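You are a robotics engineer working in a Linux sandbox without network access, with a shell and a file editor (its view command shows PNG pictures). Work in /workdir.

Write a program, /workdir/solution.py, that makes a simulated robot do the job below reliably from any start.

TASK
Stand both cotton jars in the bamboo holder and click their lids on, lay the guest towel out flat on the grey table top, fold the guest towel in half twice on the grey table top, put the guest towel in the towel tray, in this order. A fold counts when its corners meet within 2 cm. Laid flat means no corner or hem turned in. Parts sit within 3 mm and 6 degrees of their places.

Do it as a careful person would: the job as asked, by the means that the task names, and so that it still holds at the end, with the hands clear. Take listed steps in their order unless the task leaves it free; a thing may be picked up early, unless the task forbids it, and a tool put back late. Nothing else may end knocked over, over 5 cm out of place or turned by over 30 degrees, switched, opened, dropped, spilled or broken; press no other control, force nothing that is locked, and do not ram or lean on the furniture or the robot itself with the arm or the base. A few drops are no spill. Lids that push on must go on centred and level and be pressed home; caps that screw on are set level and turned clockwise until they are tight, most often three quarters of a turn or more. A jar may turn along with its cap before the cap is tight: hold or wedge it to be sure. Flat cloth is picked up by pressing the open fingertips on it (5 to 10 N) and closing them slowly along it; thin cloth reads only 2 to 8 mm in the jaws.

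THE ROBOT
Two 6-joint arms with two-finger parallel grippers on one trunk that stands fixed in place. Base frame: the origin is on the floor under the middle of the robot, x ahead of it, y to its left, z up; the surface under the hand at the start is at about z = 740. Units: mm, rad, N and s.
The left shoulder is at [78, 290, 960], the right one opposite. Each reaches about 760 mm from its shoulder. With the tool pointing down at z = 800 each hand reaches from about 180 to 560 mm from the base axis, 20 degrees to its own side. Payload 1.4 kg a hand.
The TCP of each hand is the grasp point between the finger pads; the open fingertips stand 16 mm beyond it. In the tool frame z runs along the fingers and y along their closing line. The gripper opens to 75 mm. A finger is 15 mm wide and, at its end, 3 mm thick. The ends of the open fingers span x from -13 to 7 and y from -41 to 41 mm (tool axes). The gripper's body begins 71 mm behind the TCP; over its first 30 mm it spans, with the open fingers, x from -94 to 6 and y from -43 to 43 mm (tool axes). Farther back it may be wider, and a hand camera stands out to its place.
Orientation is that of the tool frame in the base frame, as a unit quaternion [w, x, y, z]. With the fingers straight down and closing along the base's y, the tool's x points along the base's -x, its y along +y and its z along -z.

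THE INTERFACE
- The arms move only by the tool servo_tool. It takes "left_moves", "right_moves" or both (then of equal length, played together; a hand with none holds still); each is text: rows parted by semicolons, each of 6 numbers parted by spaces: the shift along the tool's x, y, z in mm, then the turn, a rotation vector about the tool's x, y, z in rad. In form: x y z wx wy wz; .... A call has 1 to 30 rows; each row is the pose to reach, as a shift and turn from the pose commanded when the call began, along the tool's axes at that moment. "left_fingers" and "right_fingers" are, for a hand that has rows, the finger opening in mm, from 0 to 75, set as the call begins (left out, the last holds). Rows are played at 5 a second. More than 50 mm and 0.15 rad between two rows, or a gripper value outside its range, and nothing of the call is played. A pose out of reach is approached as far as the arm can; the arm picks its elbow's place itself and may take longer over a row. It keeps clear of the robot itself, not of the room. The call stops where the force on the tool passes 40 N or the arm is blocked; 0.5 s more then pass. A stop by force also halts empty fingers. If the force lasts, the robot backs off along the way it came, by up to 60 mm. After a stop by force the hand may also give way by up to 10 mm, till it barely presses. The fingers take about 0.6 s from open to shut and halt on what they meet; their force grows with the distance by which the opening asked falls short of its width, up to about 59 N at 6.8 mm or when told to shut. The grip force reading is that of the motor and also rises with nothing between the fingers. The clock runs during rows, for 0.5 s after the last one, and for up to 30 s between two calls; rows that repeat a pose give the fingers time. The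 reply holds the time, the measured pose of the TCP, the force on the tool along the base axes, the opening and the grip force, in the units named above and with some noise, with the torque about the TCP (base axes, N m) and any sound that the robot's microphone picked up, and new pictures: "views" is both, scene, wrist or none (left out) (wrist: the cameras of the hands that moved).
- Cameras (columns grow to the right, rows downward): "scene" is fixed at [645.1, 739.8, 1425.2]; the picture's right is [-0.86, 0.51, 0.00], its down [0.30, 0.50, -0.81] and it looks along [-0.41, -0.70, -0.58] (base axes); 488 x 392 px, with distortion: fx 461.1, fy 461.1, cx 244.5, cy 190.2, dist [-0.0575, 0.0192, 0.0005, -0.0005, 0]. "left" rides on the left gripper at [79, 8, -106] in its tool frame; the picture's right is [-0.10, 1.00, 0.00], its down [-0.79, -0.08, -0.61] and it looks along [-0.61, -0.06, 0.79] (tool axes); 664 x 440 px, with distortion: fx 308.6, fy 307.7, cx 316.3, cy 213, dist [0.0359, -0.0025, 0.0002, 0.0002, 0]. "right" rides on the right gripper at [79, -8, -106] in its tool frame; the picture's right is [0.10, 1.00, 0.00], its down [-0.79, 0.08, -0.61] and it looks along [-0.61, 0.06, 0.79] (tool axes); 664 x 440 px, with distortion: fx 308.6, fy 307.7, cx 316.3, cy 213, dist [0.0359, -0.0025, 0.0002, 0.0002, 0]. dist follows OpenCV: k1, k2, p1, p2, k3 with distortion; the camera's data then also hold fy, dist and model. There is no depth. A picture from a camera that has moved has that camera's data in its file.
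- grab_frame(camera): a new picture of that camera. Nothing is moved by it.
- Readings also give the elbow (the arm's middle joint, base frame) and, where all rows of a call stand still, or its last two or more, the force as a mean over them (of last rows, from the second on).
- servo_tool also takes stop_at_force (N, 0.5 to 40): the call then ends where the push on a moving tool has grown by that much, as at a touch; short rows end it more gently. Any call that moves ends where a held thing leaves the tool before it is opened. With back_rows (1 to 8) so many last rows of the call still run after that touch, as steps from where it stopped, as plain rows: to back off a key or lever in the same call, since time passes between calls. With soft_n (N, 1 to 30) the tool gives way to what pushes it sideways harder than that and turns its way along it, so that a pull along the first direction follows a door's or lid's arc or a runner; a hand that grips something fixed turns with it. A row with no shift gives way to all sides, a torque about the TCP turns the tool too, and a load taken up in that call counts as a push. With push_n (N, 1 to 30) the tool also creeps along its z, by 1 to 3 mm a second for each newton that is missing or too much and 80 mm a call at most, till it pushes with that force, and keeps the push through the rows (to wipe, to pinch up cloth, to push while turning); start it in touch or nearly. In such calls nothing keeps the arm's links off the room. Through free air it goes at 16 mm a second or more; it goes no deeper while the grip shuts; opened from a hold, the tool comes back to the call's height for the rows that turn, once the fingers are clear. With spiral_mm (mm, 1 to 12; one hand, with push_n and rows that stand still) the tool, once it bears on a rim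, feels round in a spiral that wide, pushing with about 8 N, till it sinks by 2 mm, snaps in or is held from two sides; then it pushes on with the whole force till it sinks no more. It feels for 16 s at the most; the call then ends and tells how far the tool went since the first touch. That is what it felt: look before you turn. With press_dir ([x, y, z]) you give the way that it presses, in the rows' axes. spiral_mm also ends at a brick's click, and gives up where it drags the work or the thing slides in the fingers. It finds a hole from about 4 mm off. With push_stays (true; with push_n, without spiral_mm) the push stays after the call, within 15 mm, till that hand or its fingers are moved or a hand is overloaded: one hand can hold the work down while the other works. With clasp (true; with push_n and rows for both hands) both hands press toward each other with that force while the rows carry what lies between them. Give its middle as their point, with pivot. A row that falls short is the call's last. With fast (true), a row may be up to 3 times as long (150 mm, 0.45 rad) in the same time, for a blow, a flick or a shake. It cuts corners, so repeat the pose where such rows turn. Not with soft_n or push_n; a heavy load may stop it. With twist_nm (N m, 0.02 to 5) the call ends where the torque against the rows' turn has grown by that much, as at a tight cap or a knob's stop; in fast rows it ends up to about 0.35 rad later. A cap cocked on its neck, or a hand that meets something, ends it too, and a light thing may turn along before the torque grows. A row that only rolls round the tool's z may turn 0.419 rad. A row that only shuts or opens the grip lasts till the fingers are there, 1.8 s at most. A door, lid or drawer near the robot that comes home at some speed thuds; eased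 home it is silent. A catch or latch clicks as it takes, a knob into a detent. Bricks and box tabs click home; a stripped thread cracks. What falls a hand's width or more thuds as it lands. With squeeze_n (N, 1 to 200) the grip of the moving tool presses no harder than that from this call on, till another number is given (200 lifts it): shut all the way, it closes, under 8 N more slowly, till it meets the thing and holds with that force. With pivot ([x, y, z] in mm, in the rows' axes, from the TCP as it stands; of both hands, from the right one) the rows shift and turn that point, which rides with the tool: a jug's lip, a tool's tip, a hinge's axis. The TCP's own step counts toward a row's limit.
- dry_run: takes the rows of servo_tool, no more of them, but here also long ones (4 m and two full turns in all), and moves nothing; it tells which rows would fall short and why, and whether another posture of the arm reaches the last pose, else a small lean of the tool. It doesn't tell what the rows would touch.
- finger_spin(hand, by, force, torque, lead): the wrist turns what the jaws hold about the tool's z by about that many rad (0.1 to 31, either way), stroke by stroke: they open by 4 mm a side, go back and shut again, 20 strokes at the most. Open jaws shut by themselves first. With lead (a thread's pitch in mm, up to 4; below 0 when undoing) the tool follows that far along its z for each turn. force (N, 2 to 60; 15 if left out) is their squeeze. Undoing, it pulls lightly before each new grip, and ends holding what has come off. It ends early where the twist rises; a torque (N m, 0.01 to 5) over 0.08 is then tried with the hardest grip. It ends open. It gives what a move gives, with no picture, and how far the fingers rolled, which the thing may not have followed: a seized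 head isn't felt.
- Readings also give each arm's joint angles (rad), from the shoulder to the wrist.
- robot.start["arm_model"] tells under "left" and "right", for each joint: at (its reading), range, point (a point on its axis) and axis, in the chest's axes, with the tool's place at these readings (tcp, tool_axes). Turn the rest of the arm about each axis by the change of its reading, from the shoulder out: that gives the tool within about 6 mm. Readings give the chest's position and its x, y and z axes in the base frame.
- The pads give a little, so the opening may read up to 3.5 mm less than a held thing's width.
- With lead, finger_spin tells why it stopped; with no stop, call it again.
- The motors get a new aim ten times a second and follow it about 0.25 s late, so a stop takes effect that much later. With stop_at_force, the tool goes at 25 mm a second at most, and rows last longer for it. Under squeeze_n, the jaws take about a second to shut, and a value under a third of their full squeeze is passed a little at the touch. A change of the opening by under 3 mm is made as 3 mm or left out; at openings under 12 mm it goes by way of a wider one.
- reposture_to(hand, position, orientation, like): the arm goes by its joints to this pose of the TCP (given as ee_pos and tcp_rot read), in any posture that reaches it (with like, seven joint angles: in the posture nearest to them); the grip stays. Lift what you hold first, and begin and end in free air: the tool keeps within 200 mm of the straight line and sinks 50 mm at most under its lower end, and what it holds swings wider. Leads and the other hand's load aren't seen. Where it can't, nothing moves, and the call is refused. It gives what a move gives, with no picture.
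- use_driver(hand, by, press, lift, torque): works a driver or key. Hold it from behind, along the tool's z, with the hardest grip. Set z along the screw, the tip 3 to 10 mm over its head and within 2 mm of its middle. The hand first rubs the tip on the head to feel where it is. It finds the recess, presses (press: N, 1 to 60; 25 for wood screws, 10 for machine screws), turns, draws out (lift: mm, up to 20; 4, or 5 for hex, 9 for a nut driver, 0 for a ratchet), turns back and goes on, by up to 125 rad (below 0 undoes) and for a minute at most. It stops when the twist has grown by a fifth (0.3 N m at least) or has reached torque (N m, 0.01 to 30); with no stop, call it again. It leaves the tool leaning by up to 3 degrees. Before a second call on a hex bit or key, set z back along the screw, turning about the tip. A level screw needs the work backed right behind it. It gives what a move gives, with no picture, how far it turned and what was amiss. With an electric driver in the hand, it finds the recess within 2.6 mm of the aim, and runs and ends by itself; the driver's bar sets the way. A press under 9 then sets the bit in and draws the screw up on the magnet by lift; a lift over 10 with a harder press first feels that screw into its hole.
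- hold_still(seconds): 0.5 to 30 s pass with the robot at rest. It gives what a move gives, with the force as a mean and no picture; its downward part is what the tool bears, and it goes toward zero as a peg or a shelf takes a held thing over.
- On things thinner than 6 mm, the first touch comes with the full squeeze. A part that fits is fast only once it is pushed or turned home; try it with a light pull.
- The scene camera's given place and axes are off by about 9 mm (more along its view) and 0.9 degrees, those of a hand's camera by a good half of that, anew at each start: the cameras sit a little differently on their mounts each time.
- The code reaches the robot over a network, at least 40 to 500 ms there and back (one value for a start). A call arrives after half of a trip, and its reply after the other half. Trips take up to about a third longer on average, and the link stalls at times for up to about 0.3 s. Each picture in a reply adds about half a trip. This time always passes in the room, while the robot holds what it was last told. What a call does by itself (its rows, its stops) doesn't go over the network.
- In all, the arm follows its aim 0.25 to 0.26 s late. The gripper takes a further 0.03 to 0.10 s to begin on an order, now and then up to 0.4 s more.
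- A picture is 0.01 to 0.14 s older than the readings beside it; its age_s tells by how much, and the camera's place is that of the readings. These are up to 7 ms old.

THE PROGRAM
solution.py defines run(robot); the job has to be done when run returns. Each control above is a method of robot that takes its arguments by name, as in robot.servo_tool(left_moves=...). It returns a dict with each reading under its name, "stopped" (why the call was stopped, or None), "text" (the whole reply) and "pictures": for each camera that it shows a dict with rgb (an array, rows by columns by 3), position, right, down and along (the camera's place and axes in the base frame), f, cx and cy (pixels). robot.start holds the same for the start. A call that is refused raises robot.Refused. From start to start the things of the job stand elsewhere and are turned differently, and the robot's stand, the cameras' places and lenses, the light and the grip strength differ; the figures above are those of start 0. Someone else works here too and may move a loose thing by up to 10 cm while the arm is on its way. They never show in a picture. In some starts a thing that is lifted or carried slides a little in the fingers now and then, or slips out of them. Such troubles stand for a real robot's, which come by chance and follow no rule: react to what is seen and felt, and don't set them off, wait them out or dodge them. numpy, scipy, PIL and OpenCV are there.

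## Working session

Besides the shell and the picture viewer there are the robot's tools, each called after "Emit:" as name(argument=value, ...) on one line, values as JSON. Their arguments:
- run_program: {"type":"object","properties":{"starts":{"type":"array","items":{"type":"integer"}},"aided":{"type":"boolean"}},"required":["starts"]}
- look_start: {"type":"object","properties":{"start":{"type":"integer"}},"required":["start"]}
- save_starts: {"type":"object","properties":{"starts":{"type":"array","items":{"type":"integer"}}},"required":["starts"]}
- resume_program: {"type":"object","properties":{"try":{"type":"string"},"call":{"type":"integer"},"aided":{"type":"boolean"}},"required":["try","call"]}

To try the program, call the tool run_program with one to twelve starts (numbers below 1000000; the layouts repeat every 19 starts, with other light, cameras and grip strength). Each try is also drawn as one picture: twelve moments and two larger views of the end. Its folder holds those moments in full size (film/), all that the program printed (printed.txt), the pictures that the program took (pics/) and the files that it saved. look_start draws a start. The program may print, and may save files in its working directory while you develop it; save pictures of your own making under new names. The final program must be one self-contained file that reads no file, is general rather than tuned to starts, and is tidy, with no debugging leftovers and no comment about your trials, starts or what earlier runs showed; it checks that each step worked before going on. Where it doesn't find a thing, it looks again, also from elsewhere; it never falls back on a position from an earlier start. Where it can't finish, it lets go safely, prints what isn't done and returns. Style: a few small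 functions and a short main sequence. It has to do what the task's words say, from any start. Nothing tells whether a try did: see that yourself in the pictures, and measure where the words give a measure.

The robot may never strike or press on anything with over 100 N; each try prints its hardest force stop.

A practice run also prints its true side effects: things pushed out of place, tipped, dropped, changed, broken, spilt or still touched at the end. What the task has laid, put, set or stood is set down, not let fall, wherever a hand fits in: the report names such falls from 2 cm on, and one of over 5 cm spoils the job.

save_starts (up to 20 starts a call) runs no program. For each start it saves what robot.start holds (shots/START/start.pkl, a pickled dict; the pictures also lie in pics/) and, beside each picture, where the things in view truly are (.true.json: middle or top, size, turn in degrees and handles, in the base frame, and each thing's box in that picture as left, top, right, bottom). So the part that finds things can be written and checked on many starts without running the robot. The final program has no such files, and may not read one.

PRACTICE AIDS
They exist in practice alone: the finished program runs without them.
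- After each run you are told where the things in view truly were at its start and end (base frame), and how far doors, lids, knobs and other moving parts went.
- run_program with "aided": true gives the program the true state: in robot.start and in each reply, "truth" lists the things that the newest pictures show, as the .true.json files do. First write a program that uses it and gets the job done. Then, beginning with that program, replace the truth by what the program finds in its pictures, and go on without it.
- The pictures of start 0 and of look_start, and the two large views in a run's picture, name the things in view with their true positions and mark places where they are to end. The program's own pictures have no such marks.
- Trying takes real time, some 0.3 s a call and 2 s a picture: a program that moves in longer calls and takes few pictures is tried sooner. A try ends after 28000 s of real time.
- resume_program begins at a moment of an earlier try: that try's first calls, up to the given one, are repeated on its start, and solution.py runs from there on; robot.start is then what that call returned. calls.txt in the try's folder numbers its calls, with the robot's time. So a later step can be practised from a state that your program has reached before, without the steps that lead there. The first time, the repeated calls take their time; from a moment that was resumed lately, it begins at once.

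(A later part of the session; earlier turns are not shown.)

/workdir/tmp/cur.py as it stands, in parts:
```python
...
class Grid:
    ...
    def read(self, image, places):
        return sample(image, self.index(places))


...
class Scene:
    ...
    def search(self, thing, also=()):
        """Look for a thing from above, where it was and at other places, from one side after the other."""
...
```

Emit:
run_program(starts=[77,79,84,91,92,82,95,97,81,86,88,80], aided=true)

```text
start 77: the program ran to its end; ended at 1194 s after 474 calls; force stops 0; side effects: none; picture: runs/090_start77/film.png
truly, at the start (base frame, mm): bamboo holder middle [661.0, -259.0, 750.0], turned -36.0 degrees; cotton bud jar middle [356.0, -96.0, 775.0], turned 7.0 degrees; cotton pad jar middle [633.0, 7.0, 775.0], turned 111.0 degrees; bamboo lid middle [517.0, 49.0, 754.0], turned 102.0 degrees; bamboo lid middle [570.0, 180.0, 754.0], turned 22.0 degrees; guest towel middle [300.0, -327.0, 757.0], its own corners [[257.0, -285.0, 743.0], [216.0, -403.0, 743.0], [480.0, -371.0, 743.0], [268.0, -199.0, 752.0]], 37% lying open; grey table top top [380.0, -380.0, 740.0], turned -135.0 degrees; tray top [9.0, -540.0, 746.0], turned -135.0 degrees; towel tray middle [9.0, -540.0, 752.0], turned -135.0 degrees
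truly, at the end (base frame, mm): bamboo holder middle [667.0, -249.0, 750.0], turned -31.0 degrees; cotton bud jar middle [704.0, -270.0, 783.0], turned -37.0 degrees; cotton pad jar middle [630.0, -228.0, 783.0], turned 66.0 degrees; bamboo lid middle [704.0, -270.0, 826.0], turned 68.0 degrees; bamboo lid middle [630.0, -228.0, 826.0], turned -29.0 degrees; guest towel middle [-14.0, -537.0, 760.0], its own corners [[42.0, -644.0, 757.0], [26.0, -639.0, 763.0], [57.0, -643.0, 749.0], [61.0, -639.0, 754.0]], 26% lying open; grey table top top [380.0, -380.0, 740.0], turned -135.0 degrees; towel tray middle [8.0, -547.0, 752.0], turned -135.0 degrees
variant 11 (60, [(90, 118, 0.5), (125, 66, 0.66), (118, 28, 0.66)])
calls 475 clock 1193.8 real 2392

start 79: the program ran to its end; ended at 1209 s after 491 calls; force stops 0; side effects: none; picture: runs/090_start79/film.png
truly, at the start (base frame, mm): bamboo holder middle [528.0, -135.0, 750.0], turned -165.0 degrees; cotton bud jar middle [588.0, 68.0, 775.0], turned 72.0 degrees; cotton pad jar middle [691.0, -86.0, 775.0], turned -125.0 degrees; bamboo lid middle [336.0, -29.0, 754.0], turned -161.0 degrees; bamboo lid middle [383.0, 39.0, 754.0], turned -58.0 degrees; guest towel middle [315.0, -297.0, 758.0], its own corners [[265.0, -260.0, 743.0], [259.0, -389.0, 743.0], [493.0, -296.0, 743.0], [232.0, -220.0, 779.0]], 31% lying open; grey table top top [380.0, -380.0, 740.0], turned -135.0 degrees; towel tray middle [9.0, -540.0, 752.0], turned -135.0 degrees
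truly, at the end (base frame, mm): bamboo holder middle [532.0, -136.0, 750.0], turned -163.0 degrees; cotton bud jar middle [574.0, -123.0, 783.0], turned 55.0 degrees; cotton pad jar middle [490.0, -148.0, 783.0], turned -153.0 degrees; bamboo lid middle [574.0, -123.0, 826.0], turned 174.0 degrees; bamboo lid middle [490.0, -148.0, 826.0], turned -85.0 degrees; guest towel middle [427.0, -248.0, 747.0], its own corners [[522.0, -92.0, 744.0], [266.0, -65.0, 751.0], [338.0, -478.0, 743.0], [622.0, -388.0, 749.0]], 81% lying open; grey table top top [380.0, -380.0, 740.0], turned -135.0 degrees; towel tray middle [9.0, -552.0, 752.0], turned -135.0 degrees
variant 10 (75, [(90, 118, 0.5), (122, 66, 0.66), (138, 28, 0.66)])
time up
calls 492 clock 1209.2 real 2379

start 84: the program ran to its end; ended at 1296 s after 486 calls; force stops 0; side effects: none; picture: runs/090_start84/film.png
truly, at the start (base frame, mm): bamboo holder middle [527.0, -88.0, 750.0], turned 139.0 degrees; cotton bud jar middle [695.0, -165.0, 775.0], turned 123.0 degrees; cotton pad jar middle [430.0, 44.0, 775.0], turned 41.0 degrees; bamboo lid middle [619.0, -56.0, 754.0], turned 118.0 degrees; bamboo lid middle [545.0, 174.0, 754.0], turned 5.0 degrees; guest towel middle [336.0, -300.0, 758.0], its own corners [[303.0, -247.0, 743.0], [251.0, -368.0, 743.0], [497.0, -365.0, 743.0], [298.0, -191.0, 776.0]], 33% lying open; grey table top top [416.0, -345.0, 740.0], turned -135.0 degrees; towel tray middle [45.0, -504.0, 752.0], turned -135.0 degrees
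truly, at the end (base frame, mm): bamboo holder middle [523.0, -91.0, 750.0], turned 124.0 degrees; cotton bud jar middle [499.0, -57.0, 783.0], turned 160.0 degrees; cotton pad jar middle [548.0, -126.0, 783.0], turned -12.0 degrees; bamboo lid middle [499.0, -57.0, 826.0], turned 130.0 degrees; bamboo lid middle [548.0, -126.0, 826.0], turned -52.0 degrees; guest towel middle [401.0, -378.0, 756.0], its own corners [[477.0, -481.0, 743.0], [501.0, -223.0, 743.0], [451.0, -507.0, 779.0], [459.0, -490.0, 754.0]], 31% lying open; grey table top top [416.0, -345.0, 740.0], turned -135.0 degrees; towel tray middle [43.0, -509.0, 752.0], turned -134.0 degrees
variant 9 (60, [(90, 118, 0.5), (112, 66, 0.66), (122, 28, 0.66)])
time up
calls 487 clock 1295.9 real 2602

start 91: the program ran to its end; ended at 1081 s after 399 calls; force stops 0; side effects: none; picture: runs/090_start91/film.png
truly, at the start (base frame, mm): bamboo holder middle [680.0, 36.0, 750.0], turned -77.0 degrees; cotton bud jar middle [397.0, 246.0, 775.0], turned -120.0 degrees; cotton pad jar middle [372.0, 142.0, 775.0], turned -106.0 degrees; bamboo lid middle [351.0, 371.0, 754.0], turned 48.0 degrees; bamboo lid middle [297.0, 113.0, 754.0], turned 91.0 degrees; guest towel middle [505.0, -171.0, 758.0], its own corners [[441.0, -168.0, 743.0], [499.0, -283.0, 743.0], [655.0, -65.0, 743.0], [392.0, -120.0, 764.0]], 34% lying open; grey table top top [588.0, -150.0, 740.0], turned -90.0 degrees; tray top [438.0, -525.0, 746.0], turned -90.0 degrees
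truly, at the end (base frame, mm): bamboo holder middle [687.0, 19.0, 750.0], turned -73.0 degrees; cotton bud jar middle [698.0, -22.0, 783.0], turned -109.0 degrees; cotton pad jar middle [676.0, 61.0, 783.0], turned -87.0 degrees; bamboo lid middle [698.0, -22.0, 826.0], turned -10.0 degrees; bamboo lid middle [676.0, 61.0, 826.0], turned 135.0 degrees; guest towel middle [428.0, -525.0, 759.0], its own corners [[516.0, -591.0, 772.0], [532.0, -591.0, 761.0], [533.0, -592.0, 755.0], [531.0, -595.0, 749.0]], 25% lying open; grey table top top [588.0, -150.0, 740.0], turned -90.0 degrees; tray top [438.0, -525.0, 746.0], turned -90.0 degrees; towel tray middle [438.0, -525.0, 752.0], turned -90.0 degrees
variant 7 (75, [(90, 118, 0.5), (122, 66, 0.66), (138, 28, 0.66)])
calls 400 clock 1080.7 real 2367

start 92: the program ran to its end; ended at 1022 s after 439 calls; force stops 0; side effects: none; picture: runs/090_start92/film.png
truly, at the start (base frame, mm): bamboo holder middle [714.0, 41.0, 750.0], turned -174.0 degrees; cotton bud jar middle [523.0, 13.0, 775.0], turned 166.0 degrees; cotton pad jar middle [363.0, 129.0, 775.0], turned -152.0 degrees; bamboo lid middle [268.0, 195.0, 754.0], turned -102.0 degrees; bamboo lid middle [394.0, -55.0, 754.0], turned 27.0 degrees; guest towel middle [489.0, -247.0, 759.0], its own corners [[423.0, -239.0, 743.0], [491.0, -357.0, 743.0], [631.0, -153.0, 743.0], [375.0, -214.0, 770.0]], 31% lying open; grey table top top [588.0, -250.0, 740.0], turned -90.0 degrees; tray top [438.0, -625.0, 746.0], turned -90.0 degrees; towel tray middle [438.0, -625.0, 752.0], turned -90.0 degrees
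truly, at the end (base frame, mm): bamboo holder middle [711.0, 71.0, 750.0], turned -176.0 degrees; cotton bud jar middle [753.0, 74.0, 783.0], turned 159.0 degrees; cotton pad jar middle [670.0, 68.0, 783.0], turned -147.0 degrees; bamboo lid middle [670.0, 68.0, 826.0], turned -75.0 degrees; bamboo lid middle [753.0, 74.0, 826.0], turned 55.0 degrees; guest towel middle [506.0, 9.0, 748.0], its own corners [[354.0, -184.0, 743.0], [528.0, -153.0, 748.0], [582.0, 168.0, 743.0], [455.0, 203.0, 745.0]], 66% lying open; grey table top top [588.0, -250.0, 740.0], turned -90.0 degrees; tray top [438.0, -625.0, 746.0], turned -90.0 degrees; towel tray middle [438.0, -625.0, 752.0], turned -90.0 degrees
variant 0 (60, [(90, 118, 0.5), (112, 66, 0.66), (122, 28, 0.66)])
time up
calls 440 clock 1022.3 real 2348

start 82: the program ran to its end; ended at 941 s after 398 calls; force stops 0; side effects: none; picture: runs/090_start82/film.png
truly, at the start (base frame, mm): bamboo holder middle [365.0, 491.0, 750.0], turned -101.0 degrees; cotton bud jar middle [275.0, 342.0, 775.0], turned 148.0 degrees; cotton pad jar middle [501.0, 341.0, 775.0], turned 32.0 degrees; bamboo lid middle [197.0, 539.0, 754.0], turned 78.0 degrees; bamboo lid middle [366.0, 319.0, 754.0], turned 154.0 degrees; guest towel middle [395.0, 82.0, 759.0], its own corners [[336.0, 62.0, 743.0], [441.0, -17.0, 743.0], [492.0, 230.0, 743.0], [284.0, 61.0, 779.0]], 31% lying open; grey table top top [488.0, 100.0, 740.0], turned -90.0 degrees; tray top [338.0, -275.0, 746.0], turned -90.0 degrees; towel tray middle [338.0, -275.0, 752.0], turned -90.0 degrees
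truly, at the end (base frame, mm): bamboo holder middle [365.0, 491.0, 750.0], turned -101.0 degrees; cotton bud jar middle [373.0, 532.0, 783.0], turned 173.0 degrees; cotton pad jar middle [357.0, 448.0, 783.0], turned 53.0 degrees; bamboo lid middle [357.0, 448.0, 826.0], turned 59.0 degrees; bamboo lid middle [373.0, 532.0, 826.0], turned -175.0 degrees; guest towel middle [312.0, -279.0, 759.0], its own corners [[391.0, -352.0, 763.0], [411.0, -349.0, 757.0], [427.0, -332.0, 755.0], [423.0, -334.0, 749.0]], 27% lying open; grey table top top [488.0, 100.0, 740.0], turned -90.0 degrees; tray top [338.0, -275.0, 746.0], turned -90.0 degrees; towel tray middle [338.0, -275.0, 752.0], turned -90.0 degrees
variant 6 (60, [(90, 118, 0.5), (112, 66, 0.66), (122, 28, 0.66)])
calls 399 clock 941.1 real 2011

start 95: the program ran to its end; ended at 1024 s after 418 calls; force stops 0; side effects: none; picture: runs/090_start95/film.png
truly, at the start (base frame, mm): bamboo holder middle [527.0, 192.0, 750.0], turned -112.0 degrees; cotton bud jar middle [230.0, 400.0, 775.0], turned 92.0 degrees; cotton pad jar middle [349.0, 171.0, 775.0], turned 56.0 degrees; bamboo lid middle [243.0, 314.0, 754.0], turned -116.0 degrees; bamboo lid middle [349.0, 297.0, 754.0], turned -87.0 degrees; guest towel middle [405.0, -76.0, 758.0], its own corners [[349.0, -105.0, 743.0], [450.0, -182.0, 743.0], [497.0, 75.0, 743.0], [314.0, -78.0, 775.0]], 33% lying open; grey table top top [538.0, -100.0, 740.0], turned -90.0 degrees; tray top [388.0, -475.0, 746.0], turned -90.0 degrees
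truly, at the end (base frame, mm): bamboo holder middle [533.0, 202.0, 750.0], turned -112.0 degrees; cotton bud jar middle [517.0, 162.0, 783.0], turned 133.0 degrees; cotton pad jar middle [548.0, 241.0, 783.0], turned 71.0 degrees; bamboo lid middle [517.0, 162.0, 826.0], turned 162.0 degrees; bamboo lid middle [548.0, 241.0, 826.0], turned -94.0 degrees; guest towel middle [399.0, -74.0, 743.0], its own corners [[250.0, -279.0, 743.0], [546.0, -283.0, 749.0], [550.0, 113.0, 743.0], [257.0, 138.0, 743.0]], 100% lying open; grey table top top [538.0, -100.0, 740.0], turned -90.0 degrees; tray top [388.0, -475.0, 746.0], turned -90.0 degrees; towel tray middle [388.0, -475.0, 752.0], turned -90.0 degrees
variant 3 (60, [(90, 118, 0.5), (112, 66, 0.66), (122, 28, 0.66)])
time up
calls 419 clock 1024.1 real 2384

start 97: the program ran to its end; ended at 1047 s after 441 calls; force stops 0; side effects: none; picture: runs/090_start97/film.png
truly, at the start (base frame, mm): bamboo holder middle [498.0, 174.0, 750.0], turned 20.0 degrees; cotton bud jar middle [340.0, 205.0, 775.0], turned 112.0 degrees; cotton pad jar middle [276.0, 378.0, 775.0], turned 85.0 degrees; bamboo lid middle [457.0, 432.0, 754.0], turned 118.0 degrees; bamboo lid middle [314.0, 112.0, 754.0], turned 47.0 degrees; guest towel middle [356.0, -110.0, 758.0], its own corners [[307.0, -137.0, 743.0], [416.0, -202.0, 743.0], [403.0, 61.0, 743.0], [247.0, -154.0, 773.0]], 33% lying open; grey table top top [538.0, -100.0, 740.0], turned -90.0 degrees; tray top [388.0, -475.0, 746.0], turned -90.0 degrees; towel tray middle [388.0, -475.0, 752.0], turned -90.0 degrees
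truly, at the end (base frame, mm): bamboo holder middle [503.0, 181.0, 750.0], turned 14.0 degrees; cotton bud jar middle [545.0, 192.0, 783.0], turned 114.0 degrees; cotton pad jar middle [462.0, 170.0, 783.0], turned 14.0 degrees; bamboo lid middle [545.0, 192.0, 826.0], turned 83.0 degrees; bamboo lid middle [462.0, 170.0, 826.0], turned 60.0 degrees; guest towel middle [367.0, -464.0, 760.0], its own corners [[456.0, -525.0, 769.0], [476.0, -513.0, 762.0], [481.0, -519.0, 756.0], [482.0, -523.0, 749.0]], 26% lying open; grey table top top [538.0, -100.0, 740.0], turned -90.0 degrees; tray top [388.0, -475.0, 746.0], turned -90.0 degrees; towel tray middle [388.0, -475.0, 752.0], turned -90.0 degrees
variant 5 (60, [(90, 118, 0.5), (125, 66, 0.66), (118, 28, 0.66)])
calls 442 clock 1047.0 real 2364

start 81: the program ran to its end; ended at 1019 s after 415 calls; force stops 0; side effects: none; picture: runs/090_start81/film.png
truly, at the start (base frame, mm): bamboo holder middle [599.0, 333.0, 750.0], turned 74.0 degrees; cotton bud jar middle [275.0, 384.0, 775.0], turned -85.0 degrees; cotton pad jar middle [381.0, 274.0, 775.0], turned 166.0 degrees; bamboo lid middle [194.0, 399.0, 754.0], turned -8.0 degrees; bamboo lid middle [254.0, 213.0, 754.0], turned 53.0 degrees; guest towel middle [418.0, 78.0, 758.0], its own corners [[357.0, 92.0, 743.0], [402.0, -33.0, 743.0], [576.0, 176.0, 743.0], [311.0, 115.0, 768.0]], 34% lying open; grey table top top [488.0, 50.0, 740.0], turned -90.0 degrees; tray top [338.0, -325.0, 746.0], turned -90.0 degrees; towel tray middle [338.0, -325.0, 752.0], turned -90.0 degrees
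truly, at the end (base frame, mm): bamboo holder middle [605.0, 341.0, 750.0], turned 74.0 degrees; cotton bud jar middle [593.0, 299.0, 783.0], turned -152.0 degrees; cotton pad jar middle [616.0, 382.0, 783.0], turned 177.0 degrees; bamboo lid middle [593.0, 299.0, 826.0], turned -33.0 degrees; bamboo lid middle [616.0, 382.0, 826.0], turned 130.0 degrees; guest towel middle [325.0, -331.0, 759.0], its own corners [[451.0, -341.0, 759.0], [437.0, -355.0, 766.0], [445.0, -355.0, 749.0], [447.0, -342.0, 754.0]], 26% lying open; grey table top top [488.0, 50.0, 740.0], turned -90.0 degrees; tray top [338.0, -325.0, 746.0], turned -90.0 degrees; towel tray middle [338.0, -325.0, 752.0], turned -90.0 degrees
variant 1 (75, [(90, 118, 0.5), (122, 66, 0.66), (138, 28, 0.66)])
calls 416 clock 1019.1 real 2221

start 86: the program ran to its end; ended at 1021 s after 423 calls; force stops 1, the hardest at 40 N; side effects: none; picture: runs/090_start86/film.png
truly, at the start (base frame, mm): bamboo holder middle [490.0, 295.0, 750.0], turned 89.0 degrees; cotton bud jar middle [331.0, 301.0, 775.0], turned -62.0 degrees; cotton pad jar middle [216.0, 346.0, 775.0], turned 2.0 degrees; bamboo lid middle [185.0, 492.0, 754.0], turned 94.0 degrees; bamboo lid middle [388.0, 391.0, 754.0], turned -104.0 degrees; guest towel middle [354.0, -7.0, 758.0], its own corners [[306.0, -39.0, 743.0], [415.0, -108.0, 745.0], [418.0, 162.0, 743.0], [257.0, -40.0, 774.0]], 34% lying open; grey table top top [488.0, 0.0, 740.0], turned -90.0 degrees; tray top [338.0, -375.0, 746.0], turned -90.0 degrees
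truly, at the end (base frame, mm): bamboo holder middle [487.0, 304.0, 750.0], turned 100.0 degrees; cotton bud jar middle [494.0, 261.0, 783.0], turned -65.0 degrees; cotton pad jar middle [480.0, 345.0, 783.0], turned 47.0 degrees; bamboo lid middle [480.0, 345.0, 826.0], turned 5.0 degrees; bamboo lid middle [494.0, 261.0, 826.0], turned -122.0 degrees; guest towel middle [304.0, -366.0, 759.0], its own corners [[409.0, -428.0, 762.0], [389.0, -429.0, 767.0], [415.0, -433.0, 749.0], [413.0, -429.0, 757.0]], 25% lying open; grey table top top [488.0, 0.0, 740.0], turned -90.0 degrees; tray top [338.0, -375.0, 746.0], turned -90.0 degrees; towel tray middle [338.0, -375.0, 752.0], turned -90.0 degrees
variant 8 (60, [(90, 118, 0.5), (125, 66, 0.66), (118, 28, 0.66)])
calls 424 clock 1020.8 real 2139

start 88: the program ran to its end; ended at 1051 s after 451 calls; force stops 0; side effects: gt tray was pushed out of place; picture: runs/090_start88/film.png
truly, at the start (base frame, mm): bamboo holder middle [433.0, 368.0, 750.0], turned 116.0 degrees; cotton bud jar middle [630.0, 295.0, 775.0], turned 174.0 degrees; cotton pad jar middle [303.0, 414.0, 775.0], turned -124.0 degrees; bamboo lid middle [572.0, 474.0, 754.0], turned -154.0 degrees; bamboo lid middle [431.0, 574.0, 754.0], turned -116.0 degrees; guest towel middle [392.0, 48.0, 758.0], its own corners [[335.0, 53.0, 743.0], [379.0, -61.0, 743.0], [552.0, 129.0, 743.0], [283.0, 95.0, 768.0]], 33% lying open; grey table top top [538.0, 50.0, 740.0], turned -90.0 degrees; tray top [388.0, -325.0, 746.0], turned -90.0 degrees; towel tray middle [388.0, -325.0, 752.0], turned -90.0 degrees
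truly, at the end (base frame, mm): bamboo holder middle [433.0, 374.0, 750.0], turned 116.0 degrees; cotton bud jar middle [415.0, 413.0, 783.0], turned -168.0 degrees; cotton pad jar middle [452.0, 335.0, 783.0], turned -158.0 degrees; bamboo lid middle [415.0, 413.0, 826.0], turned -156.0 degrees; bamboo lid middle [452.0, 335.0, 826.0], turned -149.0 degrees; guest towel middle [536.0, 27.0, 746.0], its own corners [[553.0, -201.0, 747.0], [436.0, -51.0, 747.0], [615.0, 270.0, 743.0], [356.0, 142.0, 752.0]], 66% lying open; grey table top top [538.0, 50.0, 740.0], turned -90.0 degrees; tray top [447.0, -305.0, 746.0], turned -98.0 degrees; towel tray middle [447.0, -305.0, 752.0], turned -98.0 degrees
variant 4 (75, [(90, 118, 0.5), (122, 66, 0.66), (138, 28, 0.66)])
time up
calls 452 clock 1051.1 real 2340

start 80: the program ran to its end; ended at 911 s after 348 calls; force stops 0; side effects: none; picture: runs/090_start80/film.png
truly, at the start (base frame, mm): bamboo holder middle [536.0, 234.0, 750.0], turned 49.0 degrees; cotton bud jar middle [436.0, 80.0, 775.0], turned -23.0 degrees; cotton pad jar middle [416.0, -7.0, 775.0], turned 83.0 degrees; bamboo lid middle [277.0, 77.0, 754.0], turned -22.0 degrees; bamboo lid middle [291.0, 166.0, 754.0], turned 78.0 degrees; guest towel middle [448.0, -186.0, 758.0], its own corners [[393.0, -193.0, 743.0], [462.0, -296.0, 743.0], [579.0, -62.0, 743.0], [335.0, -179.0, 771.0]], 32% lying open; grey table top top [538.0, -200.0, 740.0], turned -90.0 degrees; tray top [388.0, -575.0, 746.0], turned -90.0 degrees; towel tray middle [388.0, -575.0, 752.0], turned -90.0 degrees
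truly, at the end (base frame, mm): bamboo holder middle [536.0, 235.0, 750.0], turned 49.0 degrees; cotton bud jar middle [563.0, 267.0, 783.0], turned 3.0 degrees; cotton pad jar middle [507.0, 202.0, 783.0], turned 111.0 degrees; bamboo lid middle [563.0, 267.0, 826.0], turned 35.0 degrees; bamboo lid middle [507.0, 202.0, 826.0], turned 95.0 degrees; guest towel middle [366.0, -582.0, 758.0], its own corners [[481.0, -644.0, 749.0], [484.0, -640.0, 755.0], [468.0, -640.0, 761.0], [457.0, -637.0, 767.0]], 27% lying open; grey table top top [538.0, -200.0, 740.0], turned -90.0 degrees; tray top [388.0, -575.0, 746.0], turned -90.0 degrees; towel tray middle [388.0, -575.0, 752.0], turned -90.0 degrees
variant 2 (60, [(90, 118, 0.5), (125, 66, 0.66), (118, 28, 0.66)])
calls 349 clock 911.0 real 2016
```

```bash
cd /workdir; cat > dev/lay4.py <<'E'
"""fold and drag: layers' offsets (u out of the open end, v out of the hems), layers by topology"""
import sys,glob,re,json,numpy as np
def rel(l): return np.array(json.loads(re.search(r'REL (\[\[.*?\]\])',l).group(1)),float)
def spread(P): return np.linalg.norm(P[:,None,:2]-P[:,:2],axis=-1).max()
for d in sorted(sum([glob.glob('/workdir/runs/%s*'%r) for r in sys.argv[1:]],[])):
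    try: L=open(d+'/dbg.txt').read().split('\n')
    except OSError: continue
    print(d.split('/')[-1],re.sub(r'[ ()]','',L[0])[10:60],'rounds',sum('ROUND' in l for l in L))
    st=None;ax=None
    for l in L:
        t=l.split('] ',1)[-1]
        if t.startswith(('FOLD1','FOLD2','TRAY')): st=t[:5]
        if t.startswith('ROUND'): st=None
        if t.startswith('CORNER'): ax=np.array(json.loads('[['+t.split('[[')[1]))
        if t.startswith('beyond'): bey=t
        if t.startswith(('no ','STOPPED','SUCCESS')): print('     ',l[:100])
        if st and t.startswith('box'):
            P=rel(l);sides=re.search(r'\]\] (\[.*?\] fill ....)',l).group(1)
            if st=='FOLD1': print('   F1',l.split()[0],sides,re.search(r'short \d+ \d+',l).group(0));st=None;continue
            if st=='FOLD2': a=P[:,2].argmin();order=[a,a^1,(a^1)^3 if 0 else [3,2,1,0][a^1],[3,2,1,0][a]]
            Q=P[order];Q=np.c_[-(Q-Q[0])[:,:2]@ax.T,Q[:,2]]
            print('  ',st[:2]+st[-1],l.split()[0],sides,str(Q.round().astype(int).tolist()).replace(' ',''),'max %.0f'%spread(P),bey if st=='TRAY' else '');st=None
E
python3 dev/lay4.py 090
```

```text
090_start77 60,[90,118,0.5,125,66,0.66,118,28,0.66] rounds 8
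   F1 [239] [426.1 155.8] fill 0.91 short 13 11
   FO2 [263] [218.6 158.2] fill 0.94 [[0,0,3],[10,-8,8],[16,-7,16],[-20,-20,39]] max 38 
   TRY [289] [221.5 159.2] fill 0.87 [[0,0,9],[5,-5,14],[10,-5,21],[-27,2,35]] max 38 beyond -4.2 middle [-11.4  22.7] turn -22.3
      [289] SUCCESS
   F1 [401] [422.1 157.1] fill 0.91 short 18 6
   FO2 [425] [215.1 162. ] fill 0.95 [[0,0,3],[4,-4,7],[1,4,13],[-15,-1,20]] max 19 
   TRY [451] [213.  162.2] fill 0.89 [[0,0,9],[2,-4,14],[-13,7,17],[-30,8,23]] max 34 beyond -2.6 middle [-12.6  22.9] turn -22.8
      [451] SUCCESS
090_start79 75,[90,118,0.5,122,66,0.66,138,28,0.66] rounds 10
   F1 [189] [422.8 161.2] fill 0.89 short 5 15
   FO2 [214] [219.1 164.7] fill 0.92 [[0,0,3],[3,-2,8],[5,1,14],[0,2,20]] max 5 
   TRY [240] [195.4 166.3] fill 0.74 [[0,0,14],[3,-6,18],[9,-5,26],[-7,6,40]] max 19 beyond -25.0 middle [ -3.3 -12.7] turn -17.0
   F1 [352] [420.5 156.1] fill 0.92 short 4 18
   FO2 [377] [210.4 155.5] fill 0.93 [[0,0,3],[3,2,9],[0,-5,15],[-6,-16,24]] max 20 
   TRY [402] [203.3 160.5] fill 0.81 [[0,0,9],[-1,-4,16],[-12,-13,21],[-25,-22,30]] max 33 beyond -24.4 middle [-7.1 14.1] turn -19.1
090_start80 60,[90,118,0.5,125,66,0.66,118,28,0.66] rounds 7
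   F1 [151] [428.5 155.6] fill 0.92 short 11 13
   FO2 [177] [217.4 154. ] fill 0.96 [[0,0,3],[9,-4,8],[8,-3,18],[-26,-24,42]] max 40 
   TRY [204] [215.4 153.1] fill 0.93 [[0,0,9],[2,-2,14],[4,-1,24],[-25,-14,40]] max 32 beyond -21.1 middle [-0.3 15.8] turn -8.0
      [204] SUCCESS
   F1 [297] [424.4 158.8] fill 0.90 short 4 17
   FO2 [322] [212.8 153.3] fill 0.94 [[0,0,3],[3,2,9],[2,-2,15],[-10,-13,33]] max 20 
   TRY [347] [208.8 152.9] fill 0.94 [[0,0,9],[3,-4,15],[-12,-6,21],[-23,-10,27]] max 27 beyond -15.0 middle [-8.6 19.6] turn -7.4
      [347] SUCCESS
090_start81 75,[90,118,0.5,122,66,0.66,138,28,0.66] rounds 7
   F1 [218] [437.7 154.8] fill 0.89 short 20 11
   FO2 [244] [217.5 152.5] fill 0.94 [[0,0,3],[9,-7,8],[6,-8,14],[-8,-6,20]] max 17 
   TRY [268] [211.2 155.6] fill 0.94 [[0,0,9],[-2,-6,15],[-3,-9,20],[-25,6,23]] max 26 beyond -12.9 middle [-3.1 18. ] turn -12.4
      [268] SUCCESS
   F1 [353] [433.5 155.2] fill 0.91 short 18 13
   FO2 [378] [214. 154.] fill 0.95 [[0,0,3],[10,-8,7],[15,-3,12],[11,-8,19]] max 15 
   TRY [403] [216.7 151.9] fill 0.91 [[0,0,9],[8,-11,14],[12,-10,19],[-7,-4,26]] max 20 beyond -6.8 middle [-5.  11.7] turn -27.2
      [403] SUCCESS
090_start82 60,[90,118,0.5,112,66,0.66,122,28,0.66] rounds 8
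   F1 [146] [428.4 158.4] fill 0.89 short 15 2
   FO2 [171] [211.1 164.3] fill 0.95 [[0,0,3],[2,-1,9],[1,1,14],[-22,6,21]] max 25 
   TRY [197] [207.7 172.1] fill 0.87 [[0,0,9],[-1,0,15],[-2,1,20],[-30,17,23]] max 34 beyond -16.5 middle [-5.8 23.1] turn -13.6
   F1 [348] [435.2 151.2] fill 0.93 short 19 9
   FO2 [372] [214.3 160.7] fill 0.95 [[0,0,3],[9,0,8],[3,12,12],[-8,3,20]] max 18 
   TRY [397] [210.2 168.9] fill 0.89 [[0,0,9],[4,-1,15],[-14,13,17],[-34,14,23]] max 41 beyond -12.4 middle [-4.9 23.2] turn -8.1
      [397] SUCCESS
090_start84 60,[90,118,0.5,112,66,0.66,122,28,0.66] rounds 10
   F1 [189] [423.2 152.1] fill 0.94 short 7 13
   FO2 [214] [215.5 159.3] fill 0.96 [[0,0,3],[7,-1,8],[7,7,13],[-8,-4,24]] max 19 
   TRY [241] [211.4 164.1] fill 0.93 [[0,0,9],[1,-3,15],[-7,11,19],[-24,7,28]] max 27 beyond -8.2 middle [-5.1 23.4] turn -20.6
      [241] SUCCESS
   F1 [401] [425.9 157.2] fill 0.91 short 8 13
   FO2 [426] [215.9 173.5] fill 0.89 [[0,0,5],[7,-1,10],[-20,-2,21],[-27,-17,51]] max 37 
090_start86 60,[90,118,0.5,125,66,0.66,118,28,0.66] rounds 10
   F1 [175] [430.2 149.9] fill 0.93 short 18 3
   FO2 [200] [212.3 155.8] fill 0.94 [[0,0,3],[4,-2,9],[-12,1,14],[-22,-7,21]] max 26 
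   TRY [226] [218.4 153.3] fill 0.90 [[0,0,10],[0,-5,16],[-23,0,20],[-39,4,25]] max 40 beyond -5.1 middle [-1.9 30.1] turn -13.7
      [226] SUCCESS
   F1 [360] [430.3 153.6] fill 0.91 short 14 9
   FO2 [386] [214.4 152.6] fill 0.93 [[0,0,3],[5,-6,10],[5,-8,16],[-12,-11,28]] max 18 
   TRY [411] [206.9 152.7] fill 0.93 [[0,0,9],[-2,-4,17],[-6,-5,22],[-26,-6,27]] max 26 beyond -7.2 middle [11.  33.6] turn -4.5
      [411] SUCCESS
090_start88 75,[90,118,0.5,122,66,0.66,138,28,0.66] rounds 14
   F1 [176] [439.4 154.7] fill 0.89 short 19 8
   FO2 [202] [212.1 154.6] fill 0.94 [[0,0,3],[5,-6,8],[6,-5,14],[1,-5,21]] max 8 
   TRY [226] [211.4 155.6] fill 0.88 [[0,0,9],[3,-7,15],[6,-9,20],[-12,-3,26]] max 19 beyond -7.1 middle [-4.5 17.5] turn -29.7
      [226] SUCCESS
090_start91 75,[90,118,0.5,122,66,0.66,138,28,0.66] rounds 9
   F1 [345] [430.1 157.8] fill 0.89 short 18 8
   FO2 [370] [215.9 154.6] fill 0.94 [[0,0,3],[9,-2,9],[7,-1,15],[-12,-8,28]] max 22 
   TRY [398] [211.9 149.6] fill 0.93 [[0,0,9],[2,-3,15],[1,-4,21],[-15,-4,32]] max 17 beyond -33.1 middle [1.2 6. ] turn -0.1
      [398] SUCCESS
090_start92 60,[90,118,0.5,112,66,0.66,122,28,0.66] rounds 8
   F1 [323] [429.7 156.2] fill 0.91 short 18 13
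   FO2 [348] [214. 158.] fill 0.93 [[0,0,3],[12,-7,8],[11,-2,13],[10,-13,22]] max 16 
   TRY [376] [202.6 165.3] fill 0.81 [[0,0,9],[12,-10,14],[9,0,20],[3,-6,27]] max 16 beyond -9.0 middle [-22.3  11.2] turn -10.0
      [430] STOPPED {'left hand out of reach, approached as far as the arm can': 'row 15 (row 15: joint 4 
090_start95 60,[90,118,0.5,112,66,0.66,122,28,0.66] rounds 15
   F1 [156] [425.6 156.9] fill 0.91 short 16 6
   FO2 [182] [214.4 157.2] fill 0.95 [[0,0,4],[5,-3,9],[1,-7,15],[-17,3,18]] max 23 
   TRY [206] [211.7 163.8] fill 0.90 [[0,0,10],[3,-4,14],[1,-7,20],[-17,10,24]] max 24 beyond -3.3 middle [-7.2 24.8] turn -16.8
      [206] SUCCESS
090_start97 60,[90,118,0.5,125,66,0.66,118,28,0.66] rounds 11
   F1 [200] [438.2 157.8] fill 0.87 short 18 4
   FO2 [227] [215.6 159.6] fill 0.94 [[0,0,3],[3,0,9],[3,2,14],[-5,3,21]] max 9 
   TRY [251] [213.  157.7] fill 0.89 [[0,0,10],[0,-2,16],[1,0,21],[-18,6,26]] max 19 beyond -11.2 middle [ 3.3 25.4] turn -17.9
      [251] SUCCESS
   F1 [379] [430.9 153.8] fill 0.91 short 20 10
   FO2 [405] [216.9 155.6] fill 0.93 [[0,0,3],[6,-6,10],[5,-10,16],[-18,-8,23]] max 25 
   TRY [429] [215.6 154.6] fill 0.91 [[0,0,9],[-1,-4,16],[-5,-11,22],[-26,-1,29]] max 26 beyond -19.1 middle [ 9.2 16.2] turn -6.8
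      [429] SUCCESS
```

```bash
cd /workdir; wc -l src/*.py; ls dev | tr '\n' ' '; cat dev/e31.py
```

```text
   258 src/p1_geometry.py
    87 src/p2_motion.py
   302 src/p3_vision.py
   343 src/p4_scene.py
   343 src/p5_jars.py
   892 src/p6_towel.py
  2225 total
base.py both.sh build.sh cal.py cal0.py calls.py cam.py closeset.py collect.py e1.py e10.py e11.py e12.py e13.py e14.py e15.py e16.py e17.py e18.py e19.py e2.py e20.py e21.py e22.py e23.py e24.py e25.py e3.py e30.py e31.py e32.py e33.py e34.py e35.py e36.py e37.py e38.py e39.py e4.py e40.py e41.py e42.py e43.py e44.py e45.py e5.py e6.py e7.py e8.py e9.py edge.py errfit.py fitdims.py fitset.py forces.py gripfit.py kin0.py lay.py lay2.py lay3.py lay4.py lg.py lib8.py logwrap.py mkstate.py mock.py mock2.py mock3.py montage.py p6_old.py pair.sh replay.py showlog.py snaps.py stack.py sum.py three.sh tops.py tr.py truepose.py truepose2.py tsurvey.py vw.py x1.py x2.py x3.py x4.py x5.py 
def run(robot):
    global SCENE, BUDGET, AGAIN, PIVOT, SINK
    BUDGET, AGAIN = 2300, 1700
    PIVOT, SINK = variant([(60, [(90, 118, 0.5), (112, 66, 0.66), (122, 28, 0.66)]), (75, [(90, 118, 0.5), (122, 66, 0.66), (138, 28, 0.66)]),
                           (60, [(90, 118, 0.5), (125, 66, 0.66), (118, 28, 0.66)])])
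    rig = Rig(robot)
    SCENE = scene = Scene(rig)
    scene.survey()
    homes = {thing: thing.pose for thing in scene.all("tray", "holder")}
    fill_holder(scene, JARS)
    fill_holder(scene, ("lid",))
    DBG("ROOM")
    make_room(scene)
    DBG("TOWEL")
    try:
        do_towel(scene)
    except TimeUp:
        print("time up")
        hands_off(scene)
    put_back(scene, homes)
    scene.park(*rig.arms)
```

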